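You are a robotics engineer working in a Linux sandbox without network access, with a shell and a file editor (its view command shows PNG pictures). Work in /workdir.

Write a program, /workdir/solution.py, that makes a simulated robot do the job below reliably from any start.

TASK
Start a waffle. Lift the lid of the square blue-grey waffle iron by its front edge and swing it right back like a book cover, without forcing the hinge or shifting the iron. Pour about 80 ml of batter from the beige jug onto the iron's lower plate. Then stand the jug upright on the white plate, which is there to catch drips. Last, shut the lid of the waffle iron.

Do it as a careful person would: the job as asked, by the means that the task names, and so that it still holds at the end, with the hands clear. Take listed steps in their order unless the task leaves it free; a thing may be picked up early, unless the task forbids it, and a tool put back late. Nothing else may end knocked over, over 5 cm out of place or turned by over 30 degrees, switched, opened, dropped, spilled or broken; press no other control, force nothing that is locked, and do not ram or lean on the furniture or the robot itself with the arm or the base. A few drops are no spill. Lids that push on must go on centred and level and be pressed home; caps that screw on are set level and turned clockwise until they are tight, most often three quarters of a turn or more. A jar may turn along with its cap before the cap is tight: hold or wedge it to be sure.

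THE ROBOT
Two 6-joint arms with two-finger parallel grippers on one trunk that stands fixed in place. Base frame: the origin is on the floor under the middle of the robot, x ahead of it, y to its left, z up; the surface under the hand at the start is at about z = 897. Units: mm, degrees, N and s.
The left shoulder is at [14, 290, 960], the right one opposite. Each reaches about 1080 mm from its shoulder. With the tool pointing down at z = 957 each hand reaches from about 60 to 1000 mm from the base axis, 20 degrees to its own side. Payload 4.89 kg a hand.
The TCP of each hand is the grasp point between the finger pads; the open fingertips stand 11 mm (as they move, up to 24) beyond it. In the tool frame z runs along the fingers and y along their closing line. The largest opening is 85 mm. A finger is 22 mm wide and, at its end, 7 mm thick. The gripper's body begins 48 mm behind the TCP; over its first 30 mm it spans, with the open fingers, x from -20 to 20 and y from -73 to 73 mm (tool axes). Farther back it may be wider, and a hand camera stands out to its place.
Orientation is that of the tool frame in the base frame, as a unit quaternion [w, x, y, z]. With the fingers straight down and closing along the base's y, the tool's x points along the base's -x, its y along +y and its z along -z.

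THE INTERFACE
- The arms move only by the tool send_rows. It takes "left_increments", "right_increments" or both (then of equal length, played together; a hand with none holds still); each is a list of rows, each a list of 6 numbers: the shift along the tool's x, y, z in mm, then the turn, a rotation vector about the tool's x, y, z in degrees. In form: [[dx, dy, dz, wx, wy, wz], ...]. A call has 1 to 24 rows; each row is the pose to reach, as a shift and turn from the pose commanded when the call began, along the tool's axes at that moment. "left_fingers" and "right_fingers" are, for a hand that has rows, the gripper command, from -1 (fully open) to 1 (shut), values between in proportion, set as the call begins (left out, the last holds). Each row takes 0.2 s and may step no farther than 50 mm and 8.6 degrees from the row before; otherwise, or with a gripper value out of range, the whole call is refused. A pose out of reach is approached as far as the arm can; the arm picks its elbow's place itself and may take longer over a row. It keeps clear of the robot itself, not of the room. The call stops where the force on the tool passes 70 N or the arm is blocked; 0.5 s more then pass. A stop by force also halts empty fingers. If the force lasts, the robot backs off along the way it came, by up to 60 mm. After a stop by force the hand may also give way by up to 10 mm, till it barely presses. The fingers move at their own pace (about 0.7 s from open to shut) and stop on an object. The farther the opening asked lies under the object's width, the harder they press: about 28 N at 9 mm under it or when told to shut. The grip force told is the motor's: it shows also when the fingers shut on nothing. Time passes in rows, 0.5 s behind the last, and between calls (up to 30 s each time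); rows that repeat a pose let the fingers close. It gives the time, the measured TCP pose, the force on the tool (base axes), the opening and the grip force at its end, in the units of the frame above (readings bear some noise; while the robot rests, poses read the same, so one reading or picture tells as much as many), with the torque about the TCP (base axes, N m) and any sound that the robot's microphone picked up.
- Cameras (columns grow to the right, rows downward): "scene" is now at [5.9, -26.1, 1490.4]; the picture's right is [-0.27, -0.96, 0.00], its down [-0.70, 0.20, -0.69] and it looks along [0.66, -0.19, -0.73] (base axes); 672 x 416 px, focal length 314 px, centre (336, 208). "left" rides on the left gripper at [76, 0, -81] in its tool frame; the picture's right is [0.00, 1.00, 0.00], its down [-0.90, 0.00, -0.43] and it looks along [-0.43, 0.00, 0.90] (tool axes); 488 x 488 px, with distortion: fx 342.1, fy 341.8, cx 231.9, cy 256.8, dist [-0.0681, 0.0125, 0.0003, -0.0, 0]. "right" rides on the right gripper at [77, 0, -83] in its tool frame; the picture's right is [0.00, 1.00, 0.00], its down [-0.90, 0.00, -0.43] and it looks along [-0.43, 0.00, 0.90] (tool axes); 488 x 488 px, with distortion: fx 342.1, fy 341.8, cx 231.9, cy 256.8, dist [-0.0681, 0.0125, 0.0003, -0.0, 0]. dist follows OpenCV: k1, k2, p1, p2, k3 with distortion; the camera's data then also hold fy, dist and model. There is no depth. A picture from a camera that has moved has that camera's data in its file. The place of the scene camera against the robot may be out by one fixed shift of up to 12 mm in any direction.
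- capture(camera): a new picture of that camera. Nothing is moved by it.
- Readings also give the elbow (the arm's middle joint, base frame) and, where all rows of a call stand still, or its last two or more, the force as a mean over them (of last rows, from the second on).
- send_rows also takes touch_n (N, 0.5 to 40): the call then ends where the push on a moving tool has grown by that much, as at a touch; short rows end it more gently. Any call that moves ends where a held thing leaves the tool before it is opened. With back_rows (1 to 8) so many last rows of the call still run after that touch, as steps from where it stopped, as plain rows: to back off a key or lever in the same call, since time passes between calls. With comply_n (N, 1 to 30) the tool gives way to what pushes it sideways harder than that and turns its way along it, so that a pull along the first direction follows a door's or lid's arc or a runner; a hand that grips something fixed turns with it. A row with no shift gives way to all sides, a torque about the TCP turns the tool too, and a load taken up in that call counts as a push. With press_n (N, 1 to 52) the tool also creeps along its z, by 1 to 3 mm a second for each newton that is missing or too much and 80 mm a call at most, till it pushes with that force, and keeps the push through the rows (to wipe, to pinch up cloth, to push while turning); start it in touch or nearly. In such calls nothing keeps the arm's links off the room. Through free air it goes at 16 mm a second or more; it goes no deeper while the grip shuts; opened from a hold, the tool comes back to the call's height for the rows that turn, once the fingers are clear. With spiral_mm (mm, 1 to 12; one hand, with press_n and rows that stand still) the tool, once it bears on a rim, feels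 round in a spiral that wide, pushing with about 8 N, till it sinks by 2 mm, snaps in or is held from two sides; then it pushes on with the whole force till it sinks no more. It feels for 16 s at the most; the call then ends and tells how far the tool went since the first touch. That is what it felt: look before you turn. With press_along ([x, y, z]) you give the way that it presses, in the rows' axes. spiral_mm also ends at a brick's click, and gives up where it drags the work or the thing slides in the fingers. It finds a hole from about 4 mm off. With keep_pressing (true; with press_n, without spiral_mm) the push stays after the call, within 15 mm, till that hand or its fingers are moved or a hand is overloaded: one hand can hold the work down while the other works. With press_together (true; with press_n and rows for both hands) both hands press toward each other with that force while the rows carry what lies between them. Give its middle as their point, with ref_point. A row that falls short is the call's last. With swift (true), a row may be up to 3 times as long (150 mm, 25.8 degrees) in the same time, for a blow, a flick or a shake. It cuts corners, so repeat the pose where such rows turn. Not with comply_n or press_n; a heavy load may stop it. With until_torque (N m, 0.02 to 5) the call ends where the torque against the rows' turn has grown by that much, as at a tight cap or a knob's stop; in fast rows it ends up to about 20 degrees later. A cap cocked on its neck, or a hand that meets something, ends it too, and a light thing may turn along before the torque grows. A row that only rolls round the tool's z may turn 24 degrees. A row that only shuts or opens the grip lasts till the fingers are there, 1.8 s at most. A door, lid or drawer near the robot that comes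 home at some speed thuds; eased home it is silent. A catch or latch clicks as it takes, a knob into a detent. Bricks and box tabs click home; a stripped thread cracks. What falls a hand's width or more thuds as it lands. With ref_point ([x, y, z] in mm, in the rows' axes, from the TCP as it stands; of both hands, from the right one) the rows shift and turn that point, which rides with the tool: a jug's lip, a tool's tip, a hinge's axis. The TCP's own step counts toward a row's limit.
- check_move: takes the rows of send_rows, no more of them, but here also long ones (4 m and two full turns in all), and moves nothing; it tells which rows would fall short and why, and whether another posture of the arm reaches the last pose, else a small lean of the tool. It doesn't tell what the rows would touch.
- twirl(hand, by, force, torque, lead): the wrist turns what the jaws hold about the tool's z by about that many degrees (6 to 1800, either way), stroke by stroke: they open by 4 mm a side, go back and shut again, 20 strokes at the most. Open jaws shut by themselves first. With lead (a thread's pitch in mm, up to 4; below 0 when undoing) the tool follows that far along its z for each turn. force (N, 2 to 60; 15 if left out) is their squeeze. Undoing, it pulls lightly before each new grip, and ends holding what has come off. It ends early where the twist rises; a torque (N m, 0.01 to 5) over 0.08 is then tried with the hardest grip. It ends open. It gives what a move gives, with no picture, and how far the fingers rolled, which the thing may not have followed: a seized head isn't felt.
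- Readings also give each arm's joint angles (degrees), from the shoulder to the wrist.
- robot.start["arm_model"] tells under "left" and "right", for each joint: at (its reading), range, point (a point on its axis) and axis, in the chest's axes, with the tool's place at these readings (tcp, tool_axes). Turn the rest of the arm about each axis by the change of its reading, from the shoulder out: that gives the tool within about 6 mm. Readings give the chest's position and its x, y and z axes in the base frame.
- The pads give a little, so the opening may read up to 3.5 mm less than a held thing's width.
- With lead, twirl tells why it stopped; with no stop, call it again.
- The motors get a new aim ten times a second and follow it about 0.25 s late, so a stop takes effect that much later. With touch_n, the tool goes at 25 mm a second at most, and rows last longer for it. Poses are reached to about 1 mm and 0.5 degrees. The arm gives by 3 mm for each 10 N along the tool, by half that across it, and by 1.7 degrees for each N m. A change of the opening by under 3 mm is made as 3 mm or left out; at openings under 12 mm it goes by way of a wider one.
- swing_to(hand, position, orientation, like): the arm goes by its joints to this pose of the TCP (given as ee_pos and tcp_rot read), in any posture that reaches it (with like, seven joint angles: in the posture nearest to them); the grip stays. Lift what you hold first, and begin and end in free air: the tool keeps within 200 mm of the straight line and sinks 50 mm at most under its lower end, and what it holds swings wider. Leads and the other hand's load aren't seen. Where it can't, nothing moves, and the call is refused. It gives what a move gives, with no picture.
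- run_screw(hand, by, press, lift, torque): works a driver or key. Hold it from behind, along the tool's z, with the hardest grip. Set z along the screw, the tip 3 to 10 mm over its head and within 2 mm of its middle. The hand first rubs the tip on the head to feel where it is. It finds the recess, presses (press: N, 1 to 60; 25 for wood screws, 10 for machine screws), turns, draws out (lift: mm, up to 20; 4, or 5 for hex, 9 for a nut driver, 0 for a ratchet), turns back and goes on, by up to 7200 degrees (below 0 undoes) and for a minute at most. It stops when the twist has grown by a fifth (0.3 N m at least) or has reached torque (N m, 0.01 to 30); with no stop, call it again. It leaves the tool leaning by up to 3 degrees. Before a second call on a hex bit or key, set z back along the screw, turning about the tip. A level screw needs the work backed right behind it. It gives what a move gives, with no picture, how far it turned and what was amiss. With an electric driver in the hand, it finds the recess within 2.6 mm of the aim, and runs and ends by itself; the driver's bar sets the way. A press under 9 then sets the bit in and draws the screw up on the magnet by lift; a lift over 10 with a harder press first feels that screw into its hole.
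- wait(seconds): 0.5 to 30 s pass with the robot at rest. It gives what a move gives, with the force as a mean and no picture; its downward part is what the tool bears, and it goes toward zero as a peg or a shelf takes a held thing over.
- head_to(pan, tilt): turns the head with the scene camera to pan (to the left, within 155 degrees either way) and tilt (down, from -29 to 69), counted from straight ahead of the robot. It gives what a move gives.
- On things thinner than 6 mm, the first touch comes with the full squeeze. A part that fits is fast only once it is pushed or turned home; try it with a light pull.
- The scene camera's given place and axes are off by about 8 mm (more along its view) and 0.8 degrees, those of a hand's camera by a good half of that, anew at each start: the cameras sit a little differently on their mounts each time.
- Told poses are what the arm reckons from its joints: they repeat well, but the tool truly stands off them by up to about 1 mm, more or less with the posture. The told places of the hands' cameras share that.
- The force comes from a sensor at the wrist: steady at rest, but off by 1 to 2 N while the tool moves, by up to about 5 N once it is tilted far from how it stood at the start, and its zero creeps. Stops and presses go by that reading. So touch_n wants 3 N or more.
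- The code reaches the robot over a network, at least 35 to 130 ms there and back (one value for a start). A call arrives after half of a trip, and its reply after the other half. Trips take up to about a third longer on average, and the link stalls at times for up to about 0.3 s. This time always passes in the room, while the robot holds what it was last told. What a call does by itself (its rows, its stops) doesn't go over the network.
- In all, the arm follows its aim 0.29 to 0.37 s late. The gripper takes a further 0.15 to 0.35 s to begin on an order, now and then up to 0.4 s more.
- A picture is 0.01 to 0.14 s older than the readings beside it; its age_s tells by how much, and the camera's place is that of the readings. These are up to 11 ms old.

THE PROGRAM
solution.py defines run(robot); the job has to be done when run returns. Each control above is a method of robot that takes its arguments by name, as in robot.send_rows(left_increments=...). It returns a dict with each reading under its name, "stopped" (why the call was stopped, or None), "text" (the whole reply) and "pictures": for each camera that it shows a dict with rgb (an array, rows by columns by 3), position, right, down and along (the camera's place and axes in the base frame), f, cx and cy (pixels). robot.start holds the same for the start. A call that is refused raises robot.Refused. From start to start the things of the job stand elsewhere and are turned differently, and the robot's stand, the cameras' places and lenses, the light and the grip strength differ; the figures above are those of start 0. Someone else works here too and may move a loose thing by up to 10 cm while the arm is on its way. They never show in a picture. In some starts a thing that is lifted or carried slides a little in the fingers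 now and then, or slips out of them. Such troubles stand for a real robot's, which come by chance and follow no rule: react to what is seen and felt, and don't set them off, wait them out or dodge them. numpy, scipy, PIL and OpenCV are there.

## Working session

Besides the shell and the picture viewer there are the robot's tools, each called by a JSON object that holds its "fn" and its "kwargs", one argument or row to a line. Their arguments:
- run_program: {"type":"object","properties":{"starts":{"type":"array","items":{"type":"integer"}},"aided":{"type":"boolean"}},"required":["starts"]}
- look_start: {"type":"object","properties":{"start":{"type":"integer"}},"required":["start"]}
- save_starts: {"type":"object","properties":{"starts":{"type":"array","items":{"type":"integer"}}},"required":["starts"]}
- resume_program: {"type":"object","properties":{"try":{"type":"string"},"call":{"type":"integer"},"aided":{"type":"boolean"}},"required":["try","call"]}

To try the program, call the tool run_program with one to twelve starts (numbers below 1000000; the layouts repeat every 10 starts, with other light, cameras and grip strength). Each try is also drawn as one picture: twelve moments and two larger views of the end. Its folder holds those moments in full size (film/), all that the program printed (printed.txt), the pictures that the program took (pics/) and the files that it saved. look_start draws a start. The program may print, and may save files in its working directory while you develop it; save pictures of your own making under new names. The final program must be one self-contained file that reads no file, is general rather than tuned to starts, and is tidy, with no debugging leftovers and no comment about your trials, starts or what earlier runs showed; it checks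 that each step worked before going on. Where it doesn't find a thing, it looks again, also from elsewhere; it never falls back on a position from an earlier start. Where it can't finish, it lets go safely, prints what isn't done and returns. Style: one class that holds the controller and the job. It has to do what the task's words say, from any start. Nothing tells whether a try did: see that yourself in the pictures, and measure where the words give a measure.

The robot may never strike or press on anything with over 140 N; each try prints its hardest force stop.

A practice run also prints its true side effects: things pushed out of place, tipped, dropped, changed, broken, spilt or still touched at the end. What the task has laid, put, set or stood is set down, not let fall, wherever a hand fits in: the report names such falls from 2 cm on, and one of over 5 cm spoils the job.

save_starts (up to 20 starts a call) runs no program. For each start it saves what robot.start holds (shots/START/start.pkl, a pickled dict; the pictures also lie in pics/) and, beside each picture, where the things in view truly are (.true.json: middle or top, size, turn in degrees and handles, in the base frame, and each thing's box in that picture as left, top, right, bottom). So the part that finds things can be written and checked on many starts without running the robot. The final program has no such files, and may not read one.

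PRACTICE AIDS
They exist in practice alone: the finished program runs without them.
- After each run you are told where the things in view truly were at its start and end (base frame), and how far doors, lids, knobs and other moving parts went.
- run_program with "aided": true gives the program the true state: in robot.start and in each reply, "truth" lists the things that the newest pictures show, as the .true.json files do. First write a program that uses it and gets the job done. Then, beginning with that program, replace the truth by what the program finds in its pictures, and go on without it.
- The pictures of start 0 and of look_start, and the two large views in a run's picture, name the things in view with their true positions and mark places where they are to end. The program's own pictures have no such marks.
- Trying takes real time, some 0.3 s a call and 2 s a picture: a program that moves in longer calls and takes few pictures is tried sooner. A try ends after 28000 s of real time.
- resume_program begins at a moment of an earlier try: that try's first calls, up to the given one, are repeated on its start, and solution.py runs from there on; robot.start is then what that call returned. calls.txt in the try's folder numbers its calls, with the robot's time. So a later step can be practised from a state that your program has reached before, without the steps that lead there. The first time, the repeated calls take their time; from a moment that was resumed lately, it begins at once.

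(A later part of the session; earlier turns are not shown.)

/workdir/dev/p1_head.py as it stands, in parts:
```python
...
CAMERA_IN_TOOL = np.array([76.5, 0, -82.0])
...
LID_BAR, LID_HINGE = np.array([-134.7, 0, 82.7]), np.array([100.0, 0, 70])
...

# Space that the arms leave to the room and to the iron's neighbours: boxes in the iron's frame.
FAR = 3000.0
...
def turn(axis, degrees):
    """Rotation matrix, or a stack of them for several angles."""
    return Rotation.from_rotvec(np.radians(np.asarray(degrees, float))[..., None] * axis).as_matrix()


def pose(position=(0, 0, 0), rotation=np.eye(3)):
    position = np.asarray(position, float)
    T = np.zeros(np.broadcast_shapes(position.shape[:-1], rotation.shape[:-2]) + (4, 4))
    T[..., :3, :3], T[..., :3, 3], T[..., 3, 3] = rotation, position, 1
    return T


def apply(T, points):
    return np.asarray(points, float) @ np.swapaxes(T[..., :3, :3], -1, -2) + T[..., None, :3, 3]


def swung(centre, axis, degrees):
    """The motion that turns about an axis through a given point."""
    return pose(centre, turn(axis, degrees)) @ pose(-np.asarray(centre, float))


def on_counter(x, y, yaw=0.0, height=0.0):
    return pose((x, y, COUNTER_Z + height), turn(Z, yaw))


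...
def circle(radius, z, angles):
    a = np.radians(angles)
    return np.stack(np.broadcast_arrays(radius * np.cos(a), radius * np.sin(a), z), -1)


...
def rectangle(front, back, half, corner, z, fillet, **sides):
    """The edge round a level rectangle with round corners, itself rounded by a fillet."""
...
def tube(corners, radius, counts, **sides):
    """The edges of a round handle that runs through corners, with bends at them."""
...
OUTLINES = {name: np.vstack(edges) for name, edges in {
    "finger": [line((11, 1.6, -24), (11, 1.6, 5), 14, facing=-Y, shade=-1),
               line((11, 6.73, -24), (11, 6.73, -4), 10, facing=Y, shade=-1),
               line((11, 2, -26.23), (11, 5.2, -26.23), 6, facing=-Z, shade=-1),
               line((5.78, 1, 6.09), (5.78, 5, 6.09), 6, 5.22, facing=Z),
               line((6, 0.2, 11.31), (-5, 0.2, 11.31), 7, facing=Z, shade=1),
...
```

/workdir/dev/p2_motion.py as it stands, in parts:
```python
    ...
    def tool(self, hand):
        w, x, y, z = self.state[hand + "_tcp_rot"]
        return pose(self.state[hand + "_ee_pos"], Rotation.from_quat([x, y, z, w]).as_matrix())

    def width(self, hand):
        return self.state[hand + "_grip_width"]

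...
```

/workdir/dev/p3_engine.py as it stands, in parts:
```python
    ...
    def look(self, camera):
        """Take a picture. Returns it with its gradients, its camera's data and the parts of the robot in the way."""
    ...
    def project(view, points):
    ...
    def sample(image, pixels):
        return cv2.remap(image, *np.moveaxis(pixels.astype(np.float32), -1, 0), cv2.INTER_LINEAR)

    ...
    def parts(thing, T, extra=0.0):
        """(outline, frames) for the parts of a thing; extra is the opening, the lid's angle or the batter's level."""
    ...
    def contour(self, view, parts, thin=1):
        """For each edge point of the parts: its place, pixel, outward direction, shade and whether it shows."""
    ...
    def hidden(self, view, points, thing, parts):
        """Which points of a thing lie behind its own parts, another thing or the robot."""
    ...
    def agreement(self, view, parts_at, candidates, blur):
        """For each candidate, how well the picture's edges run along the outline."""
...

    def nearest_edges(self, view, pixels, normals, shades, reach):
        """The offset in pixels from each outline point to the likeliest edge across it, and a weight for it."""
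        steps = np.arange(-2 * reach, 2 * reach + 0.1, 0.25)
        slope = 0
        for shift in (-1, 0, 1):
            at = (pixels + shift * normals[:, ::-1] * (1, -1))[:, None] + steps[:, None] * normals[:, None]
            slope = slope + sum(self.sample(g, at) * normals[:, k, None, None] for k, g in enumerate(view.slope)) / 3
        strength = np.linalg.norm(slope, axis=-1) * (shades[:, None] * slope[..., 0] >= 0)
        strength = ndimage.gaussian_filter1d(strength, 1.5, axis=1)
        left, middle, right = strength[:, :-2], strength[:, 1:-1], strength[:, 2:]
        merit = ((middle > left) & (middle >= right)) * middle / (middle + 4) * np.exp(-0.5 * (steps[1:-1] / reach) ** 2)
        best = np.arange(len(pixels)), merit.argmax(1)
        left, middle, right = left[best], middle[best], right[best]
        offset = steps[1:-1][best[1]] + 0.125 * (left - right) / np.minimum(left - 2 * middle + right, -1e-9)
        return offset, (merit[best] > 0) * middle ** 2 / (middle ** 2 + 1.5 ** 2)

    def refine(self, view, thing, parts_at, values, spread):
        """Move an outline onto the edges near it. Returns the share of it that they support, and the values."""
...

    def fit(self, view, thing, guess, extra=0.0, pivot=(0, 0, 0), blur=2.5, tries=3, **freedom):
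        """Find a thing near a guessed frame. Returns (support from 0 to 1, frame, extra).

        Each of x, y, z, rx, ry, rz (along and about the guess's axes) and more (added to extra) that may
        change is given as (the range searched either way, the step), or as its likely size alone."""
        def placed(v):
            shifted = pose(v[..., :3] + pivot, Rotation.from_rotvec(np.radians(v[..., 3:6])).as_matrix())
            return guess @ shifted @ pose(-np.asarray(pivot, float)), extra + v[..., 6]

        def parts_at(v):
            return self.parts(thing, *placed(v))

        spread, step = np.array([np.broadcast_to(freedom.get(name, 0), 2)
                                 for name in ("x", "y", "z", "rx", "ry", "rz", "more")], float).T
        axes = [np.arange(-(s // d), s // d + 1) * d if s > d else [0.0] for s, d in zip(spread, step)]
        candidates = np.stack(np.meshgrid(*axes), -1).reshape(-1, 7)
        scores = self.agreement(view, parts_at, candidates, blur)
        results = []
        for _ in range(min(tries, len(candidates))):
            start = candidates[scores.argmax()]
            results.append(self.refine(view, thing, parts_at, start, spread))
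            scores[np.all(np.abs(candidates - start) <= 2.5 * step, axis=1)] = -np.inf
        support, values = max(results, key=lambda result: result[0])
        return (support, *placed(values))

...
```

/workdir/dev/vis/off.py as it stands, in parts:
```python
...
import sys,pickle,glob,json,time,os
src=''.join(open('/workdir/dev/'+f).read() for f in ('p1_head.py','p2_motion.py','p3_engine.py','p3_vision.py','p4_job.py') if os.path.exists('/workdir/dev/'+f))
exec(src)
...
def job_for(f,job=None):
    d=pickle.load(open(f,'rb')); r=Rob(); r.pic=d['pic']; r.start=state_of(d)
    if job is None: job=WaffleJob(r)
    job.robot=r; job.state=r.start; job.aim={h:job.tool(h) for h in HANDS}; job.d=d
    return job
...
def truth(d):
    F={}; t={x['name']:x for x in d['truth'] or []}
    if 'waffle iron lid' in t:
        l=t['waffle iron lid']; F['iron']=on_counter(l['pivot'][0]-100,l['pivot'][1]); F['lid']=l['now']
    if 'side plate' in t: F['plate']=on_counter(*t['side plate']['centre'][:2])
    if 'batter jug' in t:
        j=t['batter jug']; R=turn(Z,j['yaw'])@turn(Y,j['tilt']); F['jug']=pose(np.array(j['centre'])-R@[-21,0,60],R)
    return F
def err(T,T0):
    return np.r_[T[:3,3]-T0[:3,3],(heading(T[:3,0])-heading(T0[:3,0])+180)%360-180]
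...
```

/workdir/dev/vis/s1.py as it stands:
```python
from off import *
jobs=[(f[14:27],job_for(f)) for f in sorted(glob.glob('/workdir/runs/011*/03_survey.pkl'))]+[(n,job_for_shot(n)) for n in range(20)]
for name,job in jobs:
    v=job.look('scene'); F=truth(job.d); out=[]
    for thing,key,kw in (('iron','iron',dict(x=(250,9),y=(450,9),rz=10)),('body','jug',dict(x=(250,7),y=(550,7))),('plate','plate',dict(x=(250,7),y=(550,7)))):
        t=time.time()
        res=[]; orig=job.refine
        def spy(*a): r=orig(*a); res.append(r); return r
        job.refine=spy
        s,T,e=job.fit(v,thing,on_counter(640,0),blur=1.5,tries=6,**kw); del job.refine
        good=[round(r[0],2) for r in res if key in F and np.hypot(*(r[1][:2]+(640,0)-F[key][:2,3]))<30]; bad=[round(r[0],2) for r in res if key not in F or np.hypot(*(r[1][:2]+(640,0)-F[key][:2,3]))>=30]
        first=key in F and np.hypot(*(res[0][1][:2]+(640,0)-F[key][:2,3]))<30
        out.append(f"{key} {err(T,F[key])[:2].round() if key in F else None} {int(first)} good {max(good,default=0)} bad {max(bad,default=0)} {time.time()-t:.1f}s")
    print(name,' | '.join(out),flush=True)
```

View /workdir/dev/v.png

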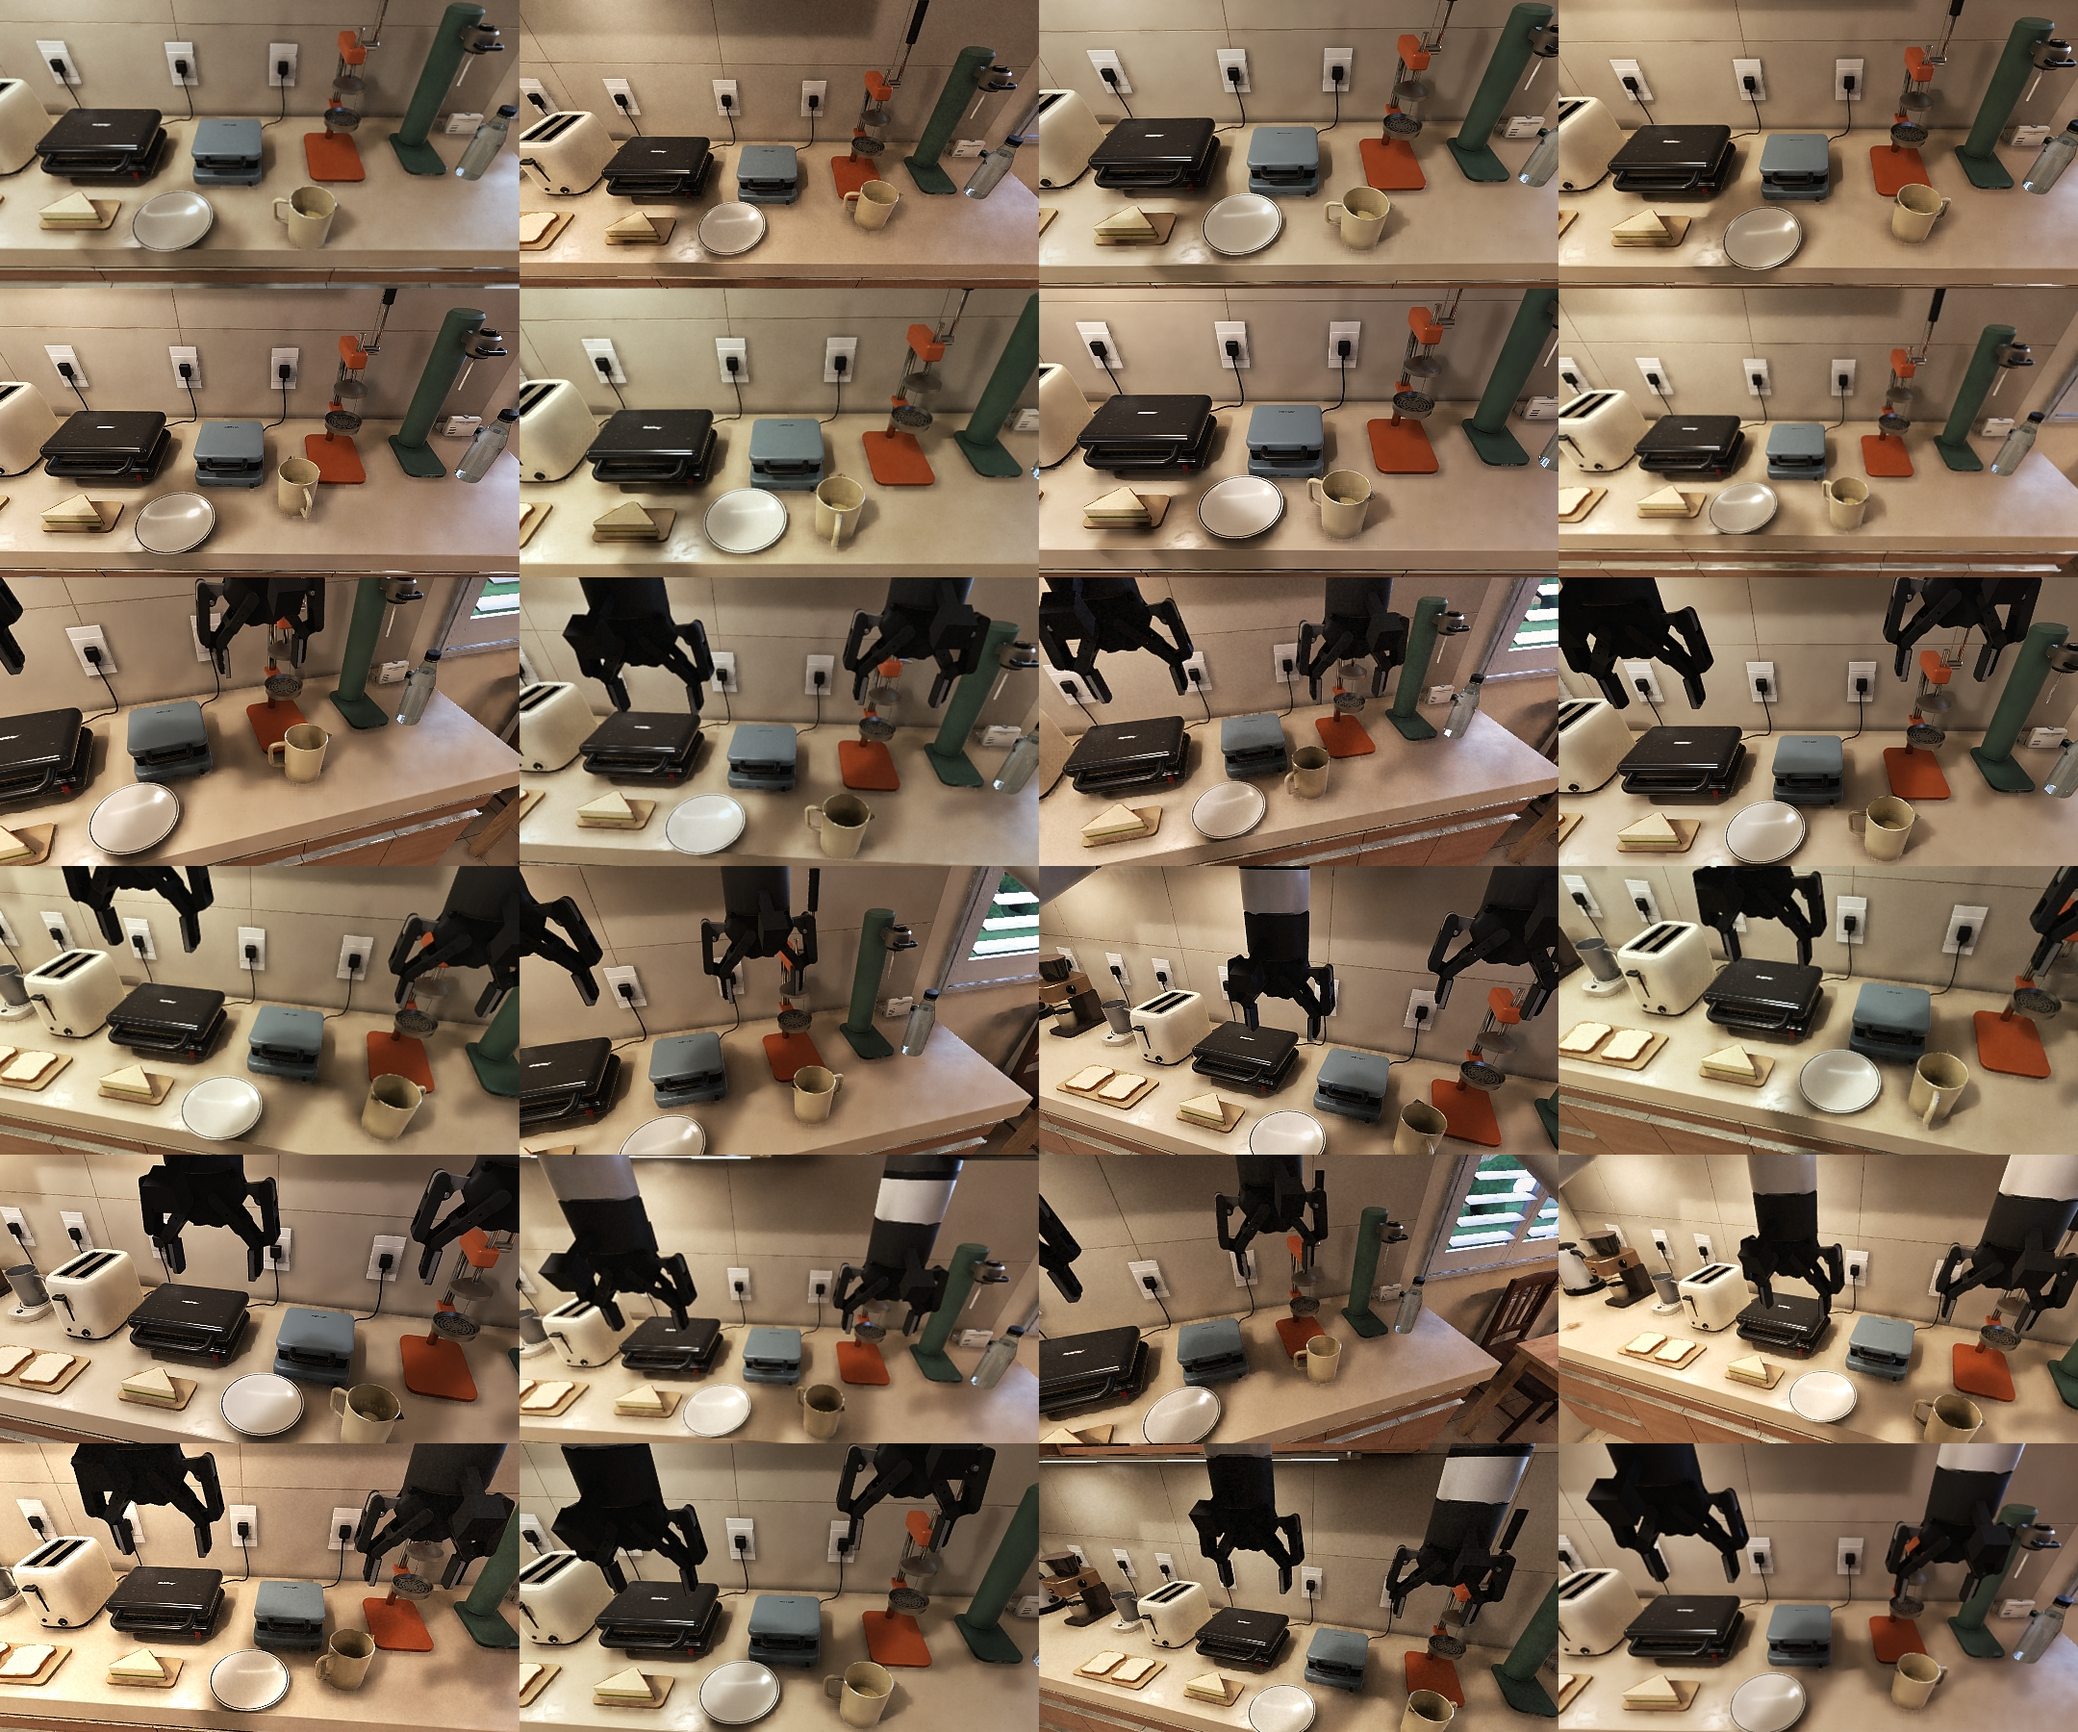

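```bash
cd /workdir/dev; python3 - <<'EOF'
s=open('p1_head.py').read()
s=s.replace('''# Space that the arms leave''','''# Spots on each thing and the range of their colour: L over the picture's median, a and b less the median.
COLOURS = {"iron": (list(product((-60, 0, 60), (-65, 0, 65), (97,))) + list(product((-122,), (-60, -30, 0, 30, 60), (16, 28))),
                    (0.35, -16, -28), (2.0, -4, -8)),
           "body": (list(product((-20, 0, 20), (-20, 0, 20), (50, 105))), (0.3, -7, -5), (2.0, 7, 18)),
           "plate": (list(product((-50, 0, 50), (-50, 0, 50), (10,))), (0.95, -11, -15), (3.0, 4, 5))}

# Space that the arms leave''')
open('p1_head.py','w').write(s)
s=open('p3_engine.py').read()
s=s.replace('''    def nearest_edges(''','''    def likeness(self, view, thing, frames):
        """For each frame, the share of the thing's spots that have its colour."""
        spots, low, high = COLOURS[thing]
        median = np.median(view.lab.reshape(-1, 3), 0)
        colours = (self.sample(view.lab, self.project(view, apply(frames, spots))) - median * (0, 1, 1)) / (median[0], 1, 1)
        return np.all((colours > low) & (colours < high), -1).mean(-1)

    def nearest_edges(''')
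s=s.replace("blur=2.5, tries=3, **freedom):","blur=2.5, tries=3, by_colour=False, **freedom):")
s=s.replace('''        scores = self.agreement(view, parts_at, candidates, blur)
''','''        scores = self.agreement(view, parts_at, candidates, blur)
        if by_colour:
            scores *= self.likeness(view, thing, placed(candidates)[0]) ** 2
''')
s=s.replace('''            results.append(self.refine(view, thing, parts_at, start, spread))
''','''            support, values = self.refine(view, thing, parts_at, start, spread)
            if by_colour:
                support *= min(1, 0.2 + self.likeness(view, thing, placed(values[None])[0])[0])
            results.append((support, values))
''')
open('p3_engine.py','w').write(s)
s=open('vis/s1.py').read()
s=s.replace("blur=1.5,tries=6,","blur=1.5,tries=6,by_colour=True,").replace("res.append(r); return r","res.append((r[0]*min(1,.2+job.likeness(v,thing,on_counter(640+r[1][0],r[1][1],r[1][5])[None])[0]),r[1])); return r")
open('vis/s1.py','w').write(s)
EOF
cd vis; python3 s1.py
```

```text
011_start1/03 iron [22. 12.] 1 good 0.5 bad 0.29 0.6s | jug [13. 12.] 1 good 0.58 bad 0.28 0.5s | plate [14. 15.] 1 good 0.34 bad 0.33 0.6s
011_start10/0 iron [-9. 12.] 1 good 0.55 bad 0.32 0.6s | jug [-11.   8.] 1 good 0.69 bad 0.27 0.5s | plate [-10.  13.] 1 good 0.42 bad 0 0.5s
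011_start3/03 iron [6. 8.] 0 good 0.31 bad 0.3 0.6s | jug [22.  5.] 1 good 0.67 bad 0.26 0.5s | plate [27. 12.] 1 good 0.43 bad 0 0.5s
011_start5/03 iron [  8. -13.] 1 good 0.57 bad 0.5 0.6s | jug [  6. -11.] 1 good 0.72 bad 0.34 0.5s | plate [  9. -10.] 1 good 0.59 bad 0.14 0.6s
011_start6/03 iron [15. 11.] 1 good 0.53 bad 0.37 0.6s | jug [13.  8.] 1 good 0.66 bad 0.35 0.5s | plate [13. 15.] 1 good 0.44 bad 0.17 0.6s
011_start7/03 iron [18. -2.] 1 good 0.55 bad 0.29 0.7s | jug [ 1. -1.] 1 good 0.61 bad 0.32 0.6s | plate [-1. -2.] 1 good 0.64 bad 0.12 0.6s
011_start8/03 iron [-1. -0.] 1 good 0.58 bad 0.27 0.7s | jug [-3.  2.] 1 good 0.66 bad 0.25 0.6s | plate [-1.  2.] 1 good 0.73 bad 0 0.6s
011_start9/03 iron [-0. -1.] 1 good 0.61 bad 0.34 0.7s | jug [-6. -1.] 1 good 0.56 bad 0.34 0.5s | plate [-2. -0.] 1 good 0.35 bad 0.15 0.6s
0 iron [10.  4.] 1 good 0.41 bad 0.37 0.7s | jug [ 9. -5.] 1 good 0.69 bad 0.24 0.6s | plate [5. 5.] 1 good 0.45 bad 0.09 0.6s
1 iron [21. 14.] 1 good 0.52 bad 0.31 0.7s | jug [408. 397.] 0 good 0 bad 0.34 0.6s | plate [20. 21.] 1 good 0.4 bad 0.11 0.7s
2 iron [ 26. -12.] 1 good 0.28 bad 0.27 0.8s | jug [ 25. -17.] 0 good 0 bad 0.56 0.6s | plate [21. -7.] 1 good 0.39 bad 0 0.7s
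3 iron [44.  8.] 0 good 0.2 bad 0.28 0.7s | jug [21.  6.] 1 good 0.71 bad 0.21 0.6s | plate [18. 12.] 1 good 0.42 bad 0 0.6s
4 iron [16.  6.] 1 good 0.42 bad 0.3 0.7s | jug [13.  2.] 1 good 0.52 bad 0.3 0.6s | plate [9. 7.] 1 good 0.39 bad 0.14 0.6s
5 iron [  7. -17.] 1 good 0.55 bad 0.45 0.6s | jug [  5. -14.] 1 good 0.69 bad 0.29 0.5s | plate [  8. -14.] 1 good 0.67 bad 0.13 0.6s
6 iron [ 9. 11.] 1 good 0.49 bad 0.21 0.6s | jug [6. 8.] 0 good 0.53 bad 0.34 0.5s | plate [ 6. 13.] 1 good 0.47 bad 0.15 0.5s
7 iron [ 1. -1.] 1 good 0.34 bad 0.17 0.6s | jug [ 2. -1.] 1 good 0.64 bad 0.28 0.4s | plate [ 2. -1.] 1 good 0.51 bad 0.12 0.5s
8 iron [-2.  0.] 1 good 0.42 bad 0.23 0.5s | jug [-2.  3.] 1 good 0.74 bad 0.27 0.5s | plate [-0.  3.] 1 good 0.67 bad 0 0.5s
9 iron [21. -2.] 1 good 0.61 bad 0.36 0.6s | jug [364. 326.] 0 good 0 bad 0.32 0.5s | plate [-3.  0.] 1 good 0.37 bad 0 0.5s
10 iron [17. 14.] 1 good 0.46 bad 0.25 0.6s | jug [-4. 11.] 1 good 0.66 bad 0.35 0.5s | plate [-5. 17.] 1 good 0.45 bad 0 0.6s
11 iron [-4. -3.] 1 good 0.59 bad 0.33 0.6s | jug [370. 380.] 0 good 0 bad 0.37 0.5s | plate [-4. -5.] 1 good 0.52 bad 0 0.6s
12 iron [46.  3.] 0 good 0.21 bad 0.27 0.6s | jug [-74.  32.] 0 good 0 bad 0.31 0.5s | plate [24. -1.] 1 good 0.42 bad 0 0.5s
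13 iron [2. 6.] 1 good 0.36 bad 0.19 0.6s | jug [-2.  5.] 1 good 0.72 bad 0.23 0.5s | plate [0. 8.] 1 good 0.6 bad 0.12 0.5s
14 iron [-2. -1.] 1 good 0.55 bad 0.27 0.6s | jug [-0. -1.] 1 good 0.68 bad 0.32 0.5s | plate [ 0. -0.] 1 good 0.57 bad 0.18 0.5s
15 iron [ 8. -4.] 1 good 0.42 bad 0.25 0.6s | jug [-8. -7.] 1 good 0.57 bad 0.25 0.5s | plate [-14.  -4.] 1 good 0.52 bad 0.14 0.6s
16 iron [-1.  4.] 1 good 0.55 bad 0.22 0.6s | jug [-145.  522.] 0 good 0 bad 0.33 0.6s | plate [-4.  6.] 1 good 0.54 bad 0.21 0.6s
17 iron [ 8. 14.] 1 good 0.37 bad 0.17 0.7s | jug [8. 9.] 1 good 0.73 bad 0.29 0.6s | plate [ 4. 12.] 1 good 0.53 bad 0.2 0.6s
18 iron [-2. -7.] 1 good 0.38 bad 0.24 0.6s | jug [-1. -3.] 1 good 0.7 bad 0.25 0.5s | plate [-0. -4.] 1 good 0.6 bad 0.11 0.6s
19 iron [105. 338.] 0 good 0.24 bad 0.3 0.7s | jug [19. -1.] 1 good 0.67 bad 0.28 0.5s | plate [28.  7.] 1 good 0.45 bad 0.17 0.7s
```

```bash
cd /workdir/dev; python3 - <<'EOF'
s=open('p1_head.py').read()
s=s.replace('''"body": (list(product((-20, 0, 20), (-20, 0, 20), (50, 105))), (0.3, -7, -5), (2.0, 7, 18)),''','''"body": (list(product((-20, 0, 20), (-20, 0, 20), (15, 40))), (0.3, -7, -6), (2.0, 7, 18)),''').replace("(0.35, -16, -28), (2.0, -4, -8))","(0.33, -16, -28), (2.0, -4, -7))")
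open('p1_head.py','w').write(s)
EOF
cd vis; python3 s1.py | cut -c1-150 | awk '{print}' | tail -28; cat > s3.py <<'EOF'
from off import *
rng=np.random.default_rng(0)
def calib(run):
    M={'scene':np.eye(4)}
    for f in sorted(glob.glob(run+'/*_park.pkl')):
        job=job_for(f); h=job.d['cam']; v=job.look(h); tool=job.tool(h)
        s,seen,_=job.fit(v,'fingers',tool,job.width(h),pivot=CAMERA_IN_TOOL,x=(16,2),y=(13,1.6),z=(20,2.5),rx=.3,ry=.3,rz=.3)
        M[h]=np.linalg.inv(v.frame)@tool@np.linalg.inv(seen)@v.frame
        if s<.65: print('calib',f,s)
    return M
def jitter(mm,deg): return pose((*rng.uniform(-mm,mm,2),0),turn(Z,rng.uniform(-deg,deg)))
def far():
    a=rng.uniform(0,360); return pose(circle(rng.uniform(25,100),0,a))
if __name__=='__main__':
  for run in sorted(glob.glob('/workdir/runs/011*')):
    M=calib(run)
    for f in sorted(glob.glob(run+'/*iron*.pkl')):
        job=job_for(f); job.mount=M; F=truth(job.d)
        if 'iron' not in F: print(f,'no truth'); continue
        v=job.look(job.d['cam']); job.at={k:F[k] for k in ('iron','jug') if k in F}; job.lid_angle=F['lid']; t=time.time()
        if 'top' in f: kw=dict(x=(130,5),y=(130,5),z=1,rz=(16,4)); g=F['iron']@jitter(60,8); l=0
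        elif F['lid']<50: kw=dict(x=(10,2),y=(10,2),z=1,rz=2,more=(4,1)); g=F['iron']@jitter(5,1); l=0
        else: kw=dict(x=3,y=(10,2),rz=1,more=(8,.5)); g=F['iron']@jitter(1,.3); l=98+rng.uniform(-2,2)
        s,T,e=job.fit(v,'iron',g,l,**kw); t=time.time()-t
        bar=lambda T,a:(T@swung(LID_HINGE,Y,a)@np.r_[LID_BAR,1])[:3]
        print(f[14:-4].ljust(28),round(s,2),err(T,F['iron']),'lid',F['lid'],round(e-F['lid'],1),'bar',bar(T,e)-bar(F['iron'],F['lid']),'false',0 if 'top' in f else round(max(job.fit(v,'iron',g@far(),l,**kw)[0] for _ in range(4)),2),round(t,1),flush=True)
EOF
python3 s3.py
```

```text
011_start1/03 iron [22. 12.] 1 good 0.5 bad 0.29 0.7s | jug [13. 12.] 1 good 0.58 bad 0.28 0.6s | plate [14. 15.] 1 good 0.34 bad 0.33 0.7s
011_start10/0 iron [-9. 12.] 1 good 0.55 bad 0.32 0.8s | jug [-11.   8.] 1 good 0.69 bad 0.27 0.6s | plate [-10.  13.] 1 good 0.42 bad 0 0.7s
011_start3/03 iron [6. 8.] 0 good 0.31 bad 0.3 0.8s | jug [22.  5.] 1 good 0.67 bad 0.26 0.7s | plate [27. 12.] 1 good 0.43 bad 0 0.7s
011_start5/03 iron [  8. -13.] 1 good 0.57 bad 0.5 0.8s | jug [  6. -11.] 1 good 0.72 bad 0.34 0.6s | plate [  9. -10.] 1 good 0.59 bad 0.14 0.7s
011_start6/03 iron [15. 11.] 1 good 0.53 bad 0.37 0.7s | jug [13.  8.] 1 good 0.66 bad 0.36 0.6s | plate [13. 15.] 1 good 0.44 bad 0.17 0.6s
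011_start7/03 iron [18. -2.] 1 good 0.55 bad 0.29 0.7s | jug [ 1. -1.] 1 good 0.61 bad 0.32 0.6s | plate [-1. -2.] 1 good 0.64 bad 0.12 0.7s
011_start8/03 iron [-1. -0.] 1 good 0.58 bad 0.29 0.7s | jug [-3.  2.] 1 good 0.66 bad 0.24 0.6s | plate [-1.  2.] 1 good 0.73 bad 0 0.7s
011_start9/03 iron [-0. -1.] 1 good 0.61 bad 0.34 0.7s | jug [-6. -1.] 1 good 0.56 bad 0.33 0.6s | plate [-2. -0.] 1 good 0.35 bad 0.15 0.7s
0 iron [10.  4.] 1 good 0.41 bad 0.37 0.7s | jug [ 9. -5.] 1 good 0.69 bad 0.26 0.6s | plate [5. 5.] 1 good 0.45 bad 0.09 0.6s
1 iron [21. 14.] 1 good 0.52 bad 0.31 0.7s | jug [15. 12.] 1 good 0.63 bad 0.28 0.6s | plate [20. 21.] 1 good 0.4 bad 0.11 0.7s
2 iron [ 50. -12.] 1 good 0.28 bad 0.29 0.7s | jug [ 25. -17.] 0 good 0.3 bad 0.61 0.6s | plate [21. -7.] 1 good 0.39 bad 0 0.6s
3 iron [44.  8.] 0 good 0 bad 0.3 0.8s | jug [21.  6.] 1 good 0.71 bad 0.28 0.6s | plate [18. 12.] 1 good 0.42 bad 0 0.7s
4 iron [16.  6.] 1 good 0.42 bad 0.3 0.7s | jug [13.  2.] 1 good 0.6 bad 0.3 0.6s | plate [9. 7.] 1 good 0.39 bad 0.14 0.7s
5 iron [  7. -17.] 1 good 0.55 bad 0.45 0.7s | jug [  5. -14.] 1 good 0.69 bad 0.29 0.7s | plate [  8. -14.] 1 good 0.67 bad 0.13 0.7s
6 iron [ 9. 11.] 1 good 0.49 bad 0.19 0.8s | jug [6. 8.] 1 good 0.65 bad 0.34 0.7s | plate [ 6. 13.] 1 good 0.47 bad 0.15 0.7s
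7 iron [ 1. -1.] 1 good 0.34 bad 0.17 0.7s | jug [ 2. -1.] 1 good 0.64 bad 0.28 0.6s | plate [ 2. -1.] 1 good 0.51 bad 0.12 0.6s
8 iron [-2.  0.] 1 good 0.47 bad 0.21 0.7s | jug [-2.  3.] 1 good 0.74 bad 0.27 0.6s | plate [-0.  3.] 1 good 0.67 bad 0 0.6s
9 iron [21. -2.] 1 good 0.61 bad 0.34 0.7s | jug [-4. -0.] 1 good 0.61 bad 0.28 0.6s | plate [-3.  0.] 1 good 0.37 bad 0 0.6s
10 iron [17. 14.] 1 good 0.46 bad 0.26 0.7s | jug [-4. 11.] 1 good 0.66 bad 0.33 0.5s | plate [-5. 17.] 1 good 0.45 bad 0 0.6s
11 iron [-4. -3.] 1 good 0.59 bad 0.35 0.7s | jug [ 0. -5.] 1 good 0.7 bad 0.34 0.6s | plate [-4. -5.] 1 good 0.52 bad 0 0.6s
12 iron [46.  3.] 0 good 0 bad 0.33 0.7s | jug [22. -9.] 1 good 0.58 bad 0.31 0.6s | plate [24. -1.] 1 good 0.42 bad 0 0.6s
13 iron [2. 6.] 1 good 0.38 bad 0.17 0.7s | jug [-2.  5.] 1 good 0.72 bad 0.26 0.5s | plate [0. 8.] 1 good 0.6 bad 0.12 0.6s
14 iron [-2. -1.] 1 good 0.55 bad 0.29 0.7s | jug [-0. -1.] 1 good 0.78 bad 0.33 0.6s | plate [ 0. -0.] 1 good 0.57 bad 0.18 0.6s
15 iron [ 8. -4.] 1 good 0.45 bad 0.25 0.7s | jug [-8. -7.] 1 good 0.57 bad 0.24 0.6s | plate [-14.  -4.] 1 good 0.52 bad 0.14 0.6s
16 iron [-1.  4.] 1 good 0.55 bad 0.22 0.7s | jug [-3.  3.] 1 good 0.71 bad 0.33 0.5s | plate [-4.  6.] 1 good 0.54 bad 0.21 0.6s
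17 iron [ 8. 14.] 1 good 0.4 bad 0.23 0.7s | jug [8. 9.] 1 good 0.73 bad 0.3 0.6s | plate [ 4. 12.] 1 good 0.53 bad 0.2 0.6s
18 iron [-2. -7.] 1 good 0.41 bad 0.24 0.7s | jug [-1. -3.] 1 good 0.72 bad 0.26 0.6s | plate [-0. -4.] 1 good 0.6 bad 0.11 0.7s
19 iron [47. -3.] 0 good 0 bad 0.32 0.7s | jug [19. -1.] 1 good 0.67 bad 0.28 0.6s | plate [28.  7.] 1 good 0.45 bad 0.17 0.6s
011_start1/04_irontop        0.56 [ 0.36 -0.17 -0.53  0.18] lid -0.0 0.0 bar [ 0.36 -0.6  -0.53] false 0 1.3
011_start1/05_ironpre        0.56 [-0.71  0.32 -0.36  0.2 ] lid -0.0 -0.2 bar [-0.76 -0.16 -1.32] false 0.28 0.3
011_start1/06_ironpost       0.79 [-0.47 -0.42  0.   -0.06] lid 97.7 0.0 bar [-0.32 -0.56 -0.03] false 0.18 0.1
011_start1/19_ironpre        0.84 [-0.63  0.54  0.    0.17] lid 98.1 0.6 bar [ 1.79  0.98 -0.49] false 0.21 0.1
011_start1/20_ironpost       0.6 [ 0.22  1.01 -0.43 -0.01] lid -0.0 0.0 bar [ 0.22  1.03 -0.43] false 0.22 0.2
011_start10/04_irontop       0.33 [-1.64 12.25 -0.52 -0.18] lid -0.0 0.0 bar [-1.63 12.67 -0.52] false 0 1.1
011_start10/05_ironpre       0.61 [-0.58  0.61  0.01  0.14] lid -0.0 -0.1 bar [-0.59  0.27 -0.32] false 0.31 0.2
011_start10/06_ironpost      0.83 [-0.49  0.31  0.   -0.06] lid 97.4 0.2 bar [ 0.13  0.16 -0.12] false 0.09 0.1
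011_start10/19_ironpre       0.67 [-1.86  1.01  0.   -0.16] lid 97.9 0.5 bar [ 0.31  0.59 -0.43] false 0.25 0.1
011_start10/20_ironpost      0.56 [-0.67  0.2  -0.65  0.17] lid -0.0 0.1 bar [-0.65 -0.2  -0.3 ] false 0.17 0.2
011_start3/04_irontop        0.54 [ 0.81 -1.51  0.53 -0.23] lid -0.0 0.0 bar [ 0.81 -0.97  0.53] false 0 1.1
011_start3/05_ironpre        0.57 [ 0.28 -0.52  0.3  -0.1 ] lid -0.0 -0.1 bar [ 0.25 -0.28 -0.29] false 0.3 0.2
011_start3/06_ironpost       0.69 [ 0.41  2.22  0.   -1.08] lid 97.3 0.2 bar [ 1.07 -0.48 -0.13] false 0.26 0.1
011_start3/19_ironpre        0.62 [-0.9  -0.77  0.    1.19] lid 97.8 0.7 bar [ 1.86  2.29 -0.56] false 0.28 0.1
011_start3/20_ironpost       0.47 [-0.7   1.22  0.35 -0.24] lid -0.0 0.1 bar [-0.66  1.77  0.95] false 0.28 0.2
011_start5/04_irontop        0.54 [ 0.42 -1.07 -0.56 -0.28] lid -0.0 0.0 bar [ 0.42 -0.41 -0.56] false 0 1.1
011_start5/05_ironpre        0.56 [ 0.48  0.33  0.03 -0.08] lid -0.0 0.1 bar [0.49 0.52 0.27] false 0.16 0.2
011_start5/06_ironpost       0.7 [-0.08  1.43  0.   -0.7 ] lid 97.6 0.3 bar [ 1.12 -0.35 -0.23] false 0.14 0.1
011_start5/19_ironpre        0.64 [1.47 0.2  0.   0.07] lid 98.0 -0.2 bar [0.81 0.38 0.13] false 0.26 0.1
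011_start5/20_ironpost       0.5 [ 0.42 -0.06 -0.44 -0.32] lid -0.0 0.3 bar [0.49 0.68 0.65] false 0.25 0.2
011_start6/04_irontop        0.58 [-0.77 -0.76 -1.57 -0.18] lid -0.0 0.0 bar [-0.77 -0.33 -1.57] false 0 1.1
011_start6/05_ironpre        0.57 [ 0.65  1.   -1.32 -0.02] lid -0.0 -0.1 bar [ 0.62  1.04 -1.85] false 0.25 0.2
011_start6/06_ironpost       0.81 [ 1.09  1.32  0.   -0.3 ] lid 97.8 -0.4 bar [-0.44  0.56  0.29] false 0.16 0.1
011_start6/19_ironpre        0.84 [-0.11  0.95  0.   -0.4 ] lid 98.2 0.4 bar [ 1.49 -0.08 -0.33] false 0.22 0.1
011_start6/20_ironpost       0.58 [ 0.66 -0.48 -0.38 -0.37] lid -0.0 -0.1 bar [ 0.65  0.38 -0.66] false 0.3 0.2
011_start7/04_irontop        0.29 [ 0.64 -2.51  0.03  2.34] lid -0.0 0.0 bar [ 0.75 -8.01  0.03] false 0 1.1
011_start7/05_ironpre        0.53 [-0.7   1.79 -0.28  0.51] lid -0.0 -0.2 bar [-0.72  0.58 -0.91] false 0.19 0.2
011_start7/06_ironpost       0.79 [-0.63  0.6   0.    0.02] lid 97.7 0.1 bar [-0.33  0.64 -0.06] false 0.23 0.1
011_start7/19_ironpre        0.78 [-0.98 -1.71  0.    0.8 ] lid 98.0 0.5 bar [ 1.19  0.35 -0.44] false 0.27 0.1
011_start7/20_ironpost       0.5 [-0.73 -0.12 -0.53  0.49] lid -0.0 0.4 bar [-0.63 -1.28  1.1 ] false 0.28 0.2
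011_start8/04_irontop        0.56 [ 0.31 -0.96 -0.16  0.08] lid -0.0 0.0 bar [ 0.31 -1.14 -0.16] false 0 1.1
011_start8/05_ironpre        0.54 [-0.83  0.71 -0.53  0.33] lid -0.0 -0.2 bar [-0.86 -0.06 -1.28] false 0.17 0.2
011_start8/06_ironpost       0.81 [-1.41 -0.22  0.   -0.16] lid 97.4 0.2 bar [-0.47 -0.62 -0.18] false 0.31 0.1
011_start8/19_ironpre        0.82 [ 0.93 -0.86  0.    0.44] lid 97.8 0.2 bar [ 1.78  0.26 -0.17] false 0.31 0.1
011_start8/20_ironpost       0.52 [0.91 0.52 0.23 0.19] lid -0.0 -0.0 bar [0.91 0.08 0.08] false 0.24 0.2
011_start9/04_irontop        0.57 [1.1  0.81 0.08 0.12] lid -0.0 0.0 bar [1.1  0.53 0.08] false 0 1.0
011_start9/05_ironpre        0.55 [-0.33  1.4   1.73  0.24] lid -0.0 -0.4 bar [-0.41  0.83  0.21] false 0.2 0.2
011_start9/06_ironpost       0.76 [ 1.77  1.26  0.   -0.3 ] lid 97.7 0.2 bar [ 2.64  0.5  -0.17] false 0.31 0.1
011_start9/19_ironpre        0.61 [2.93 0.72 0.   0.31] lid 98.8 -0.3 bar [1.92 1.52 0.21] false 0.34 0.1
011_start9/20_ironpost       0.41 [0.31 1.83 1.51 0.81] lid -0.0 -0.2 bar [ 0.28 -0.09  0.65] false 0.16 0.2
```

```bash
cd /workdir/dev/vis; cat > s4.py <<'EOF'
from off import *
from s3 import calib
import off
data=[]
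for run in sorted(glob.glob('/workdir/runs/011*')):
    M=calib(run)
    for f in sorted(glob.glob(run+'/*iron*.pkl')):
        job=job_for(f); job.mount=M; F=truth(job.d); v=job.look(job.d['cam']); job.at={k:F[k] for k in ('iron','jug') if k in F}; job.lid_angle=F['lid']
        s,T,e=job.fit(v,'iron',F['iron'],F['lid'],x=2,y=2,z=1,rz=1,rx=.4,ry=.4,more=.2,pivot=LID_BAR)
        data.append((f,job,v,T,e,s))
print('top',np.array([d[5] for d in data if 'top' in d[0]]),'\nshut',np.array([d[5] for d in data if 'top' not in d[0] and d[4]<50]),'\nopen',np.array([d[5] for d in data if d[4]>50]))
def rate(name,rows):
    OUTLINES['t']=rows; out=[]
    for kind in (lambda d:'top' in d[0], lambda d:'top' not in d[0] and d[4]<50, lambda d:d[4]>50):
        n=g=0; offs=[]
        for d in filter(kind,data):
            f,job,v,T,e,s=d; P=job.parts('iron',T,e); p=[('t',dict(P)[name])]
            pts,px,nr,sh,seen=job.contour(v,p); use=np.flatnonzero(seen)
            if len(use)<2: continue
            use=use[~job.hidden(v,pts[use],'iron',P)]
            if len(use)<2: continue
            o,w=job.nearest_edges(v,px[use],nr[use],sh[use],2); n+=len(use); g+=(w*(np.abs(o)<1)).sum(); offs+=list(o[w>.5])
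        out.append(f'n {n} sup {g/max(n,1):.2f} off {np.median(offs) if offs else 0:.2f}')
    return out
for nm,lab,rows in [('iron','base top',rectangle(-121.5,103,99.1,24.6,32.9,6.4,also=Z)),('iron','base low',rectangle(-121.7,103,99.3,24.6,5.7,0,also=-Z)),
   ('iron','base low r',rectangle(-121.7,103,99.3,24.6,8,4,also=-Z)),('iron','base low r2',rectangle(-121.7,103,99.3,24.6,10,7,also=-Z)),
   ('iron','pan top',rectangle(-89.8,89.6,89.9,13,58.9,4.2,also=Z,shade=1)),('iron','pan low',rectangle(-89.8,89.6,89.9,13,39.8,0,also=-Z,shade=1)),
   ('lid','top',rectangle(-93.2,94.2,99.1,24.9,88.7,8.8,also=Z)),('lid','low',rectangle(-93.2,94.2,99.1,24.9,75.2,3.8,also=-Z)),
   ('lid','low2',rectangle(-93.2,94.2,99.1,24.9,78.8,8.8,also=-Z)),('lid','low3',rectangle(-93.2,94.2,99.1,24.9,76.8,8.8,also=-Z)),('lid','low4',rectangle(-93.2,94.2,99.1,24.9,81,8.8,also=-Z)),
   ('lid','plate',rectangle(-91.5,89.9,89.9,2,66.6,0,shade=1)),('lid','plate2',rectangle(-90,89.9,89.9,2,65,0,shade=1)),
   ('lid','tube',tube([(-101, 50.3, 82.7), LID_BAR + 50.3 * Y, LID_BAR - 50.3 * Y, (-101, -50.3, 82.7)], 7.6, (6, 20, 6), shade=1))]:
    print(nm,lab.ljust(12),rate(nm,rows))
EOF
python3 s4.py
```

```text
top [0.56 0.55 0.53 0.55 0.55 0.55 0.56 0.58] 
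shut [0.56 0.57 0.62 0.53 0.57 0.52 0.56 0.49 0.58 0.58 0.54 0.5  0.54 0.52 0.52 0.42] 
open [0.79 0.77 0.81 0.69 0.79 0.8  0.78 0.68 0.79 0.8  0.79 0.82 0.79 0.79 0.78 0.69]
iron base top     ['n 64 sup 0.70 off 0.44', 'n 165 sup 0.71 off -0.03', 'n 0 sup 0.00 off 0.00']
iron base low     ['n 144 sup 0.69 off 0.16', 'n 249 sup 0.72 off -0.03', 'n 0 sup 0.00 off 0.00']
iron base low r   ['n 144 sup 0.51 off 0.66', 'n 250 sup 0.62 off 0.78', 'n 0 sup 0.00 off 0.00']
iron base low r2  ['n 144 sup 0.16 off 1.06', 'n 250 sup 0.11 off 1.64', 'n 0 sup 0.00 off 0.00']
iron pan top      ['n 16 sup 0.04 off 0.00', 'n 39 sup 0.30 off 0.62', 'n 0 sup 0.00 off 0.00']
iron pan low      ['n 144 sup 0.36 off 0.19', 'n 161 sup 0.63 off -0.08', 'n 0 sup 0.00 off 0.00']
lid top          ['n 400 sup 0.96 off 0.01', 'n 619 sup 0.89 off 0.01', 'n 226 sup 0.60 off 0.25']
lid low          ['n 144 sup 0.77 off 0.28', 'n 269 sup 0.37 off -0.72', 'n 294 sup 0.72 off 0.01']
lid low2         ['n 144 sup 0.11 off 1.41', 'n 268 sup 0.38 off 0.09', 'n 303 sup 0.33 off 1.08']
lid low3         ['n 144 sup 0.75 off 0.50', 'n 272 sup 0.27 off -1.09', 'n 312 sup 0.49 off -0.81']
lid low4         ['n 144 sup 0.05 off 2.51', 'n 266 sup 0.21 off -0.68', 'n 292 sup 0.25 off 1.11']
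lid plate        ['n 176 sup 0.20 off -1.04', 'n 333 sup 0.25 off -0.30', 'n 465 sup 0.86 off 0.08']
lid plate2       ['n 176 sup 0.43 off -0.12', 'n 315 sup 0.24 off -0.72', 'n 454 sup 0.23 off -1.34']
lid tube         ['n 640 sup 0.43 off -0.13', 'n 853 sup 0.46 off -0.23', 'n 1076 sup 0.89 off 0.07']
```

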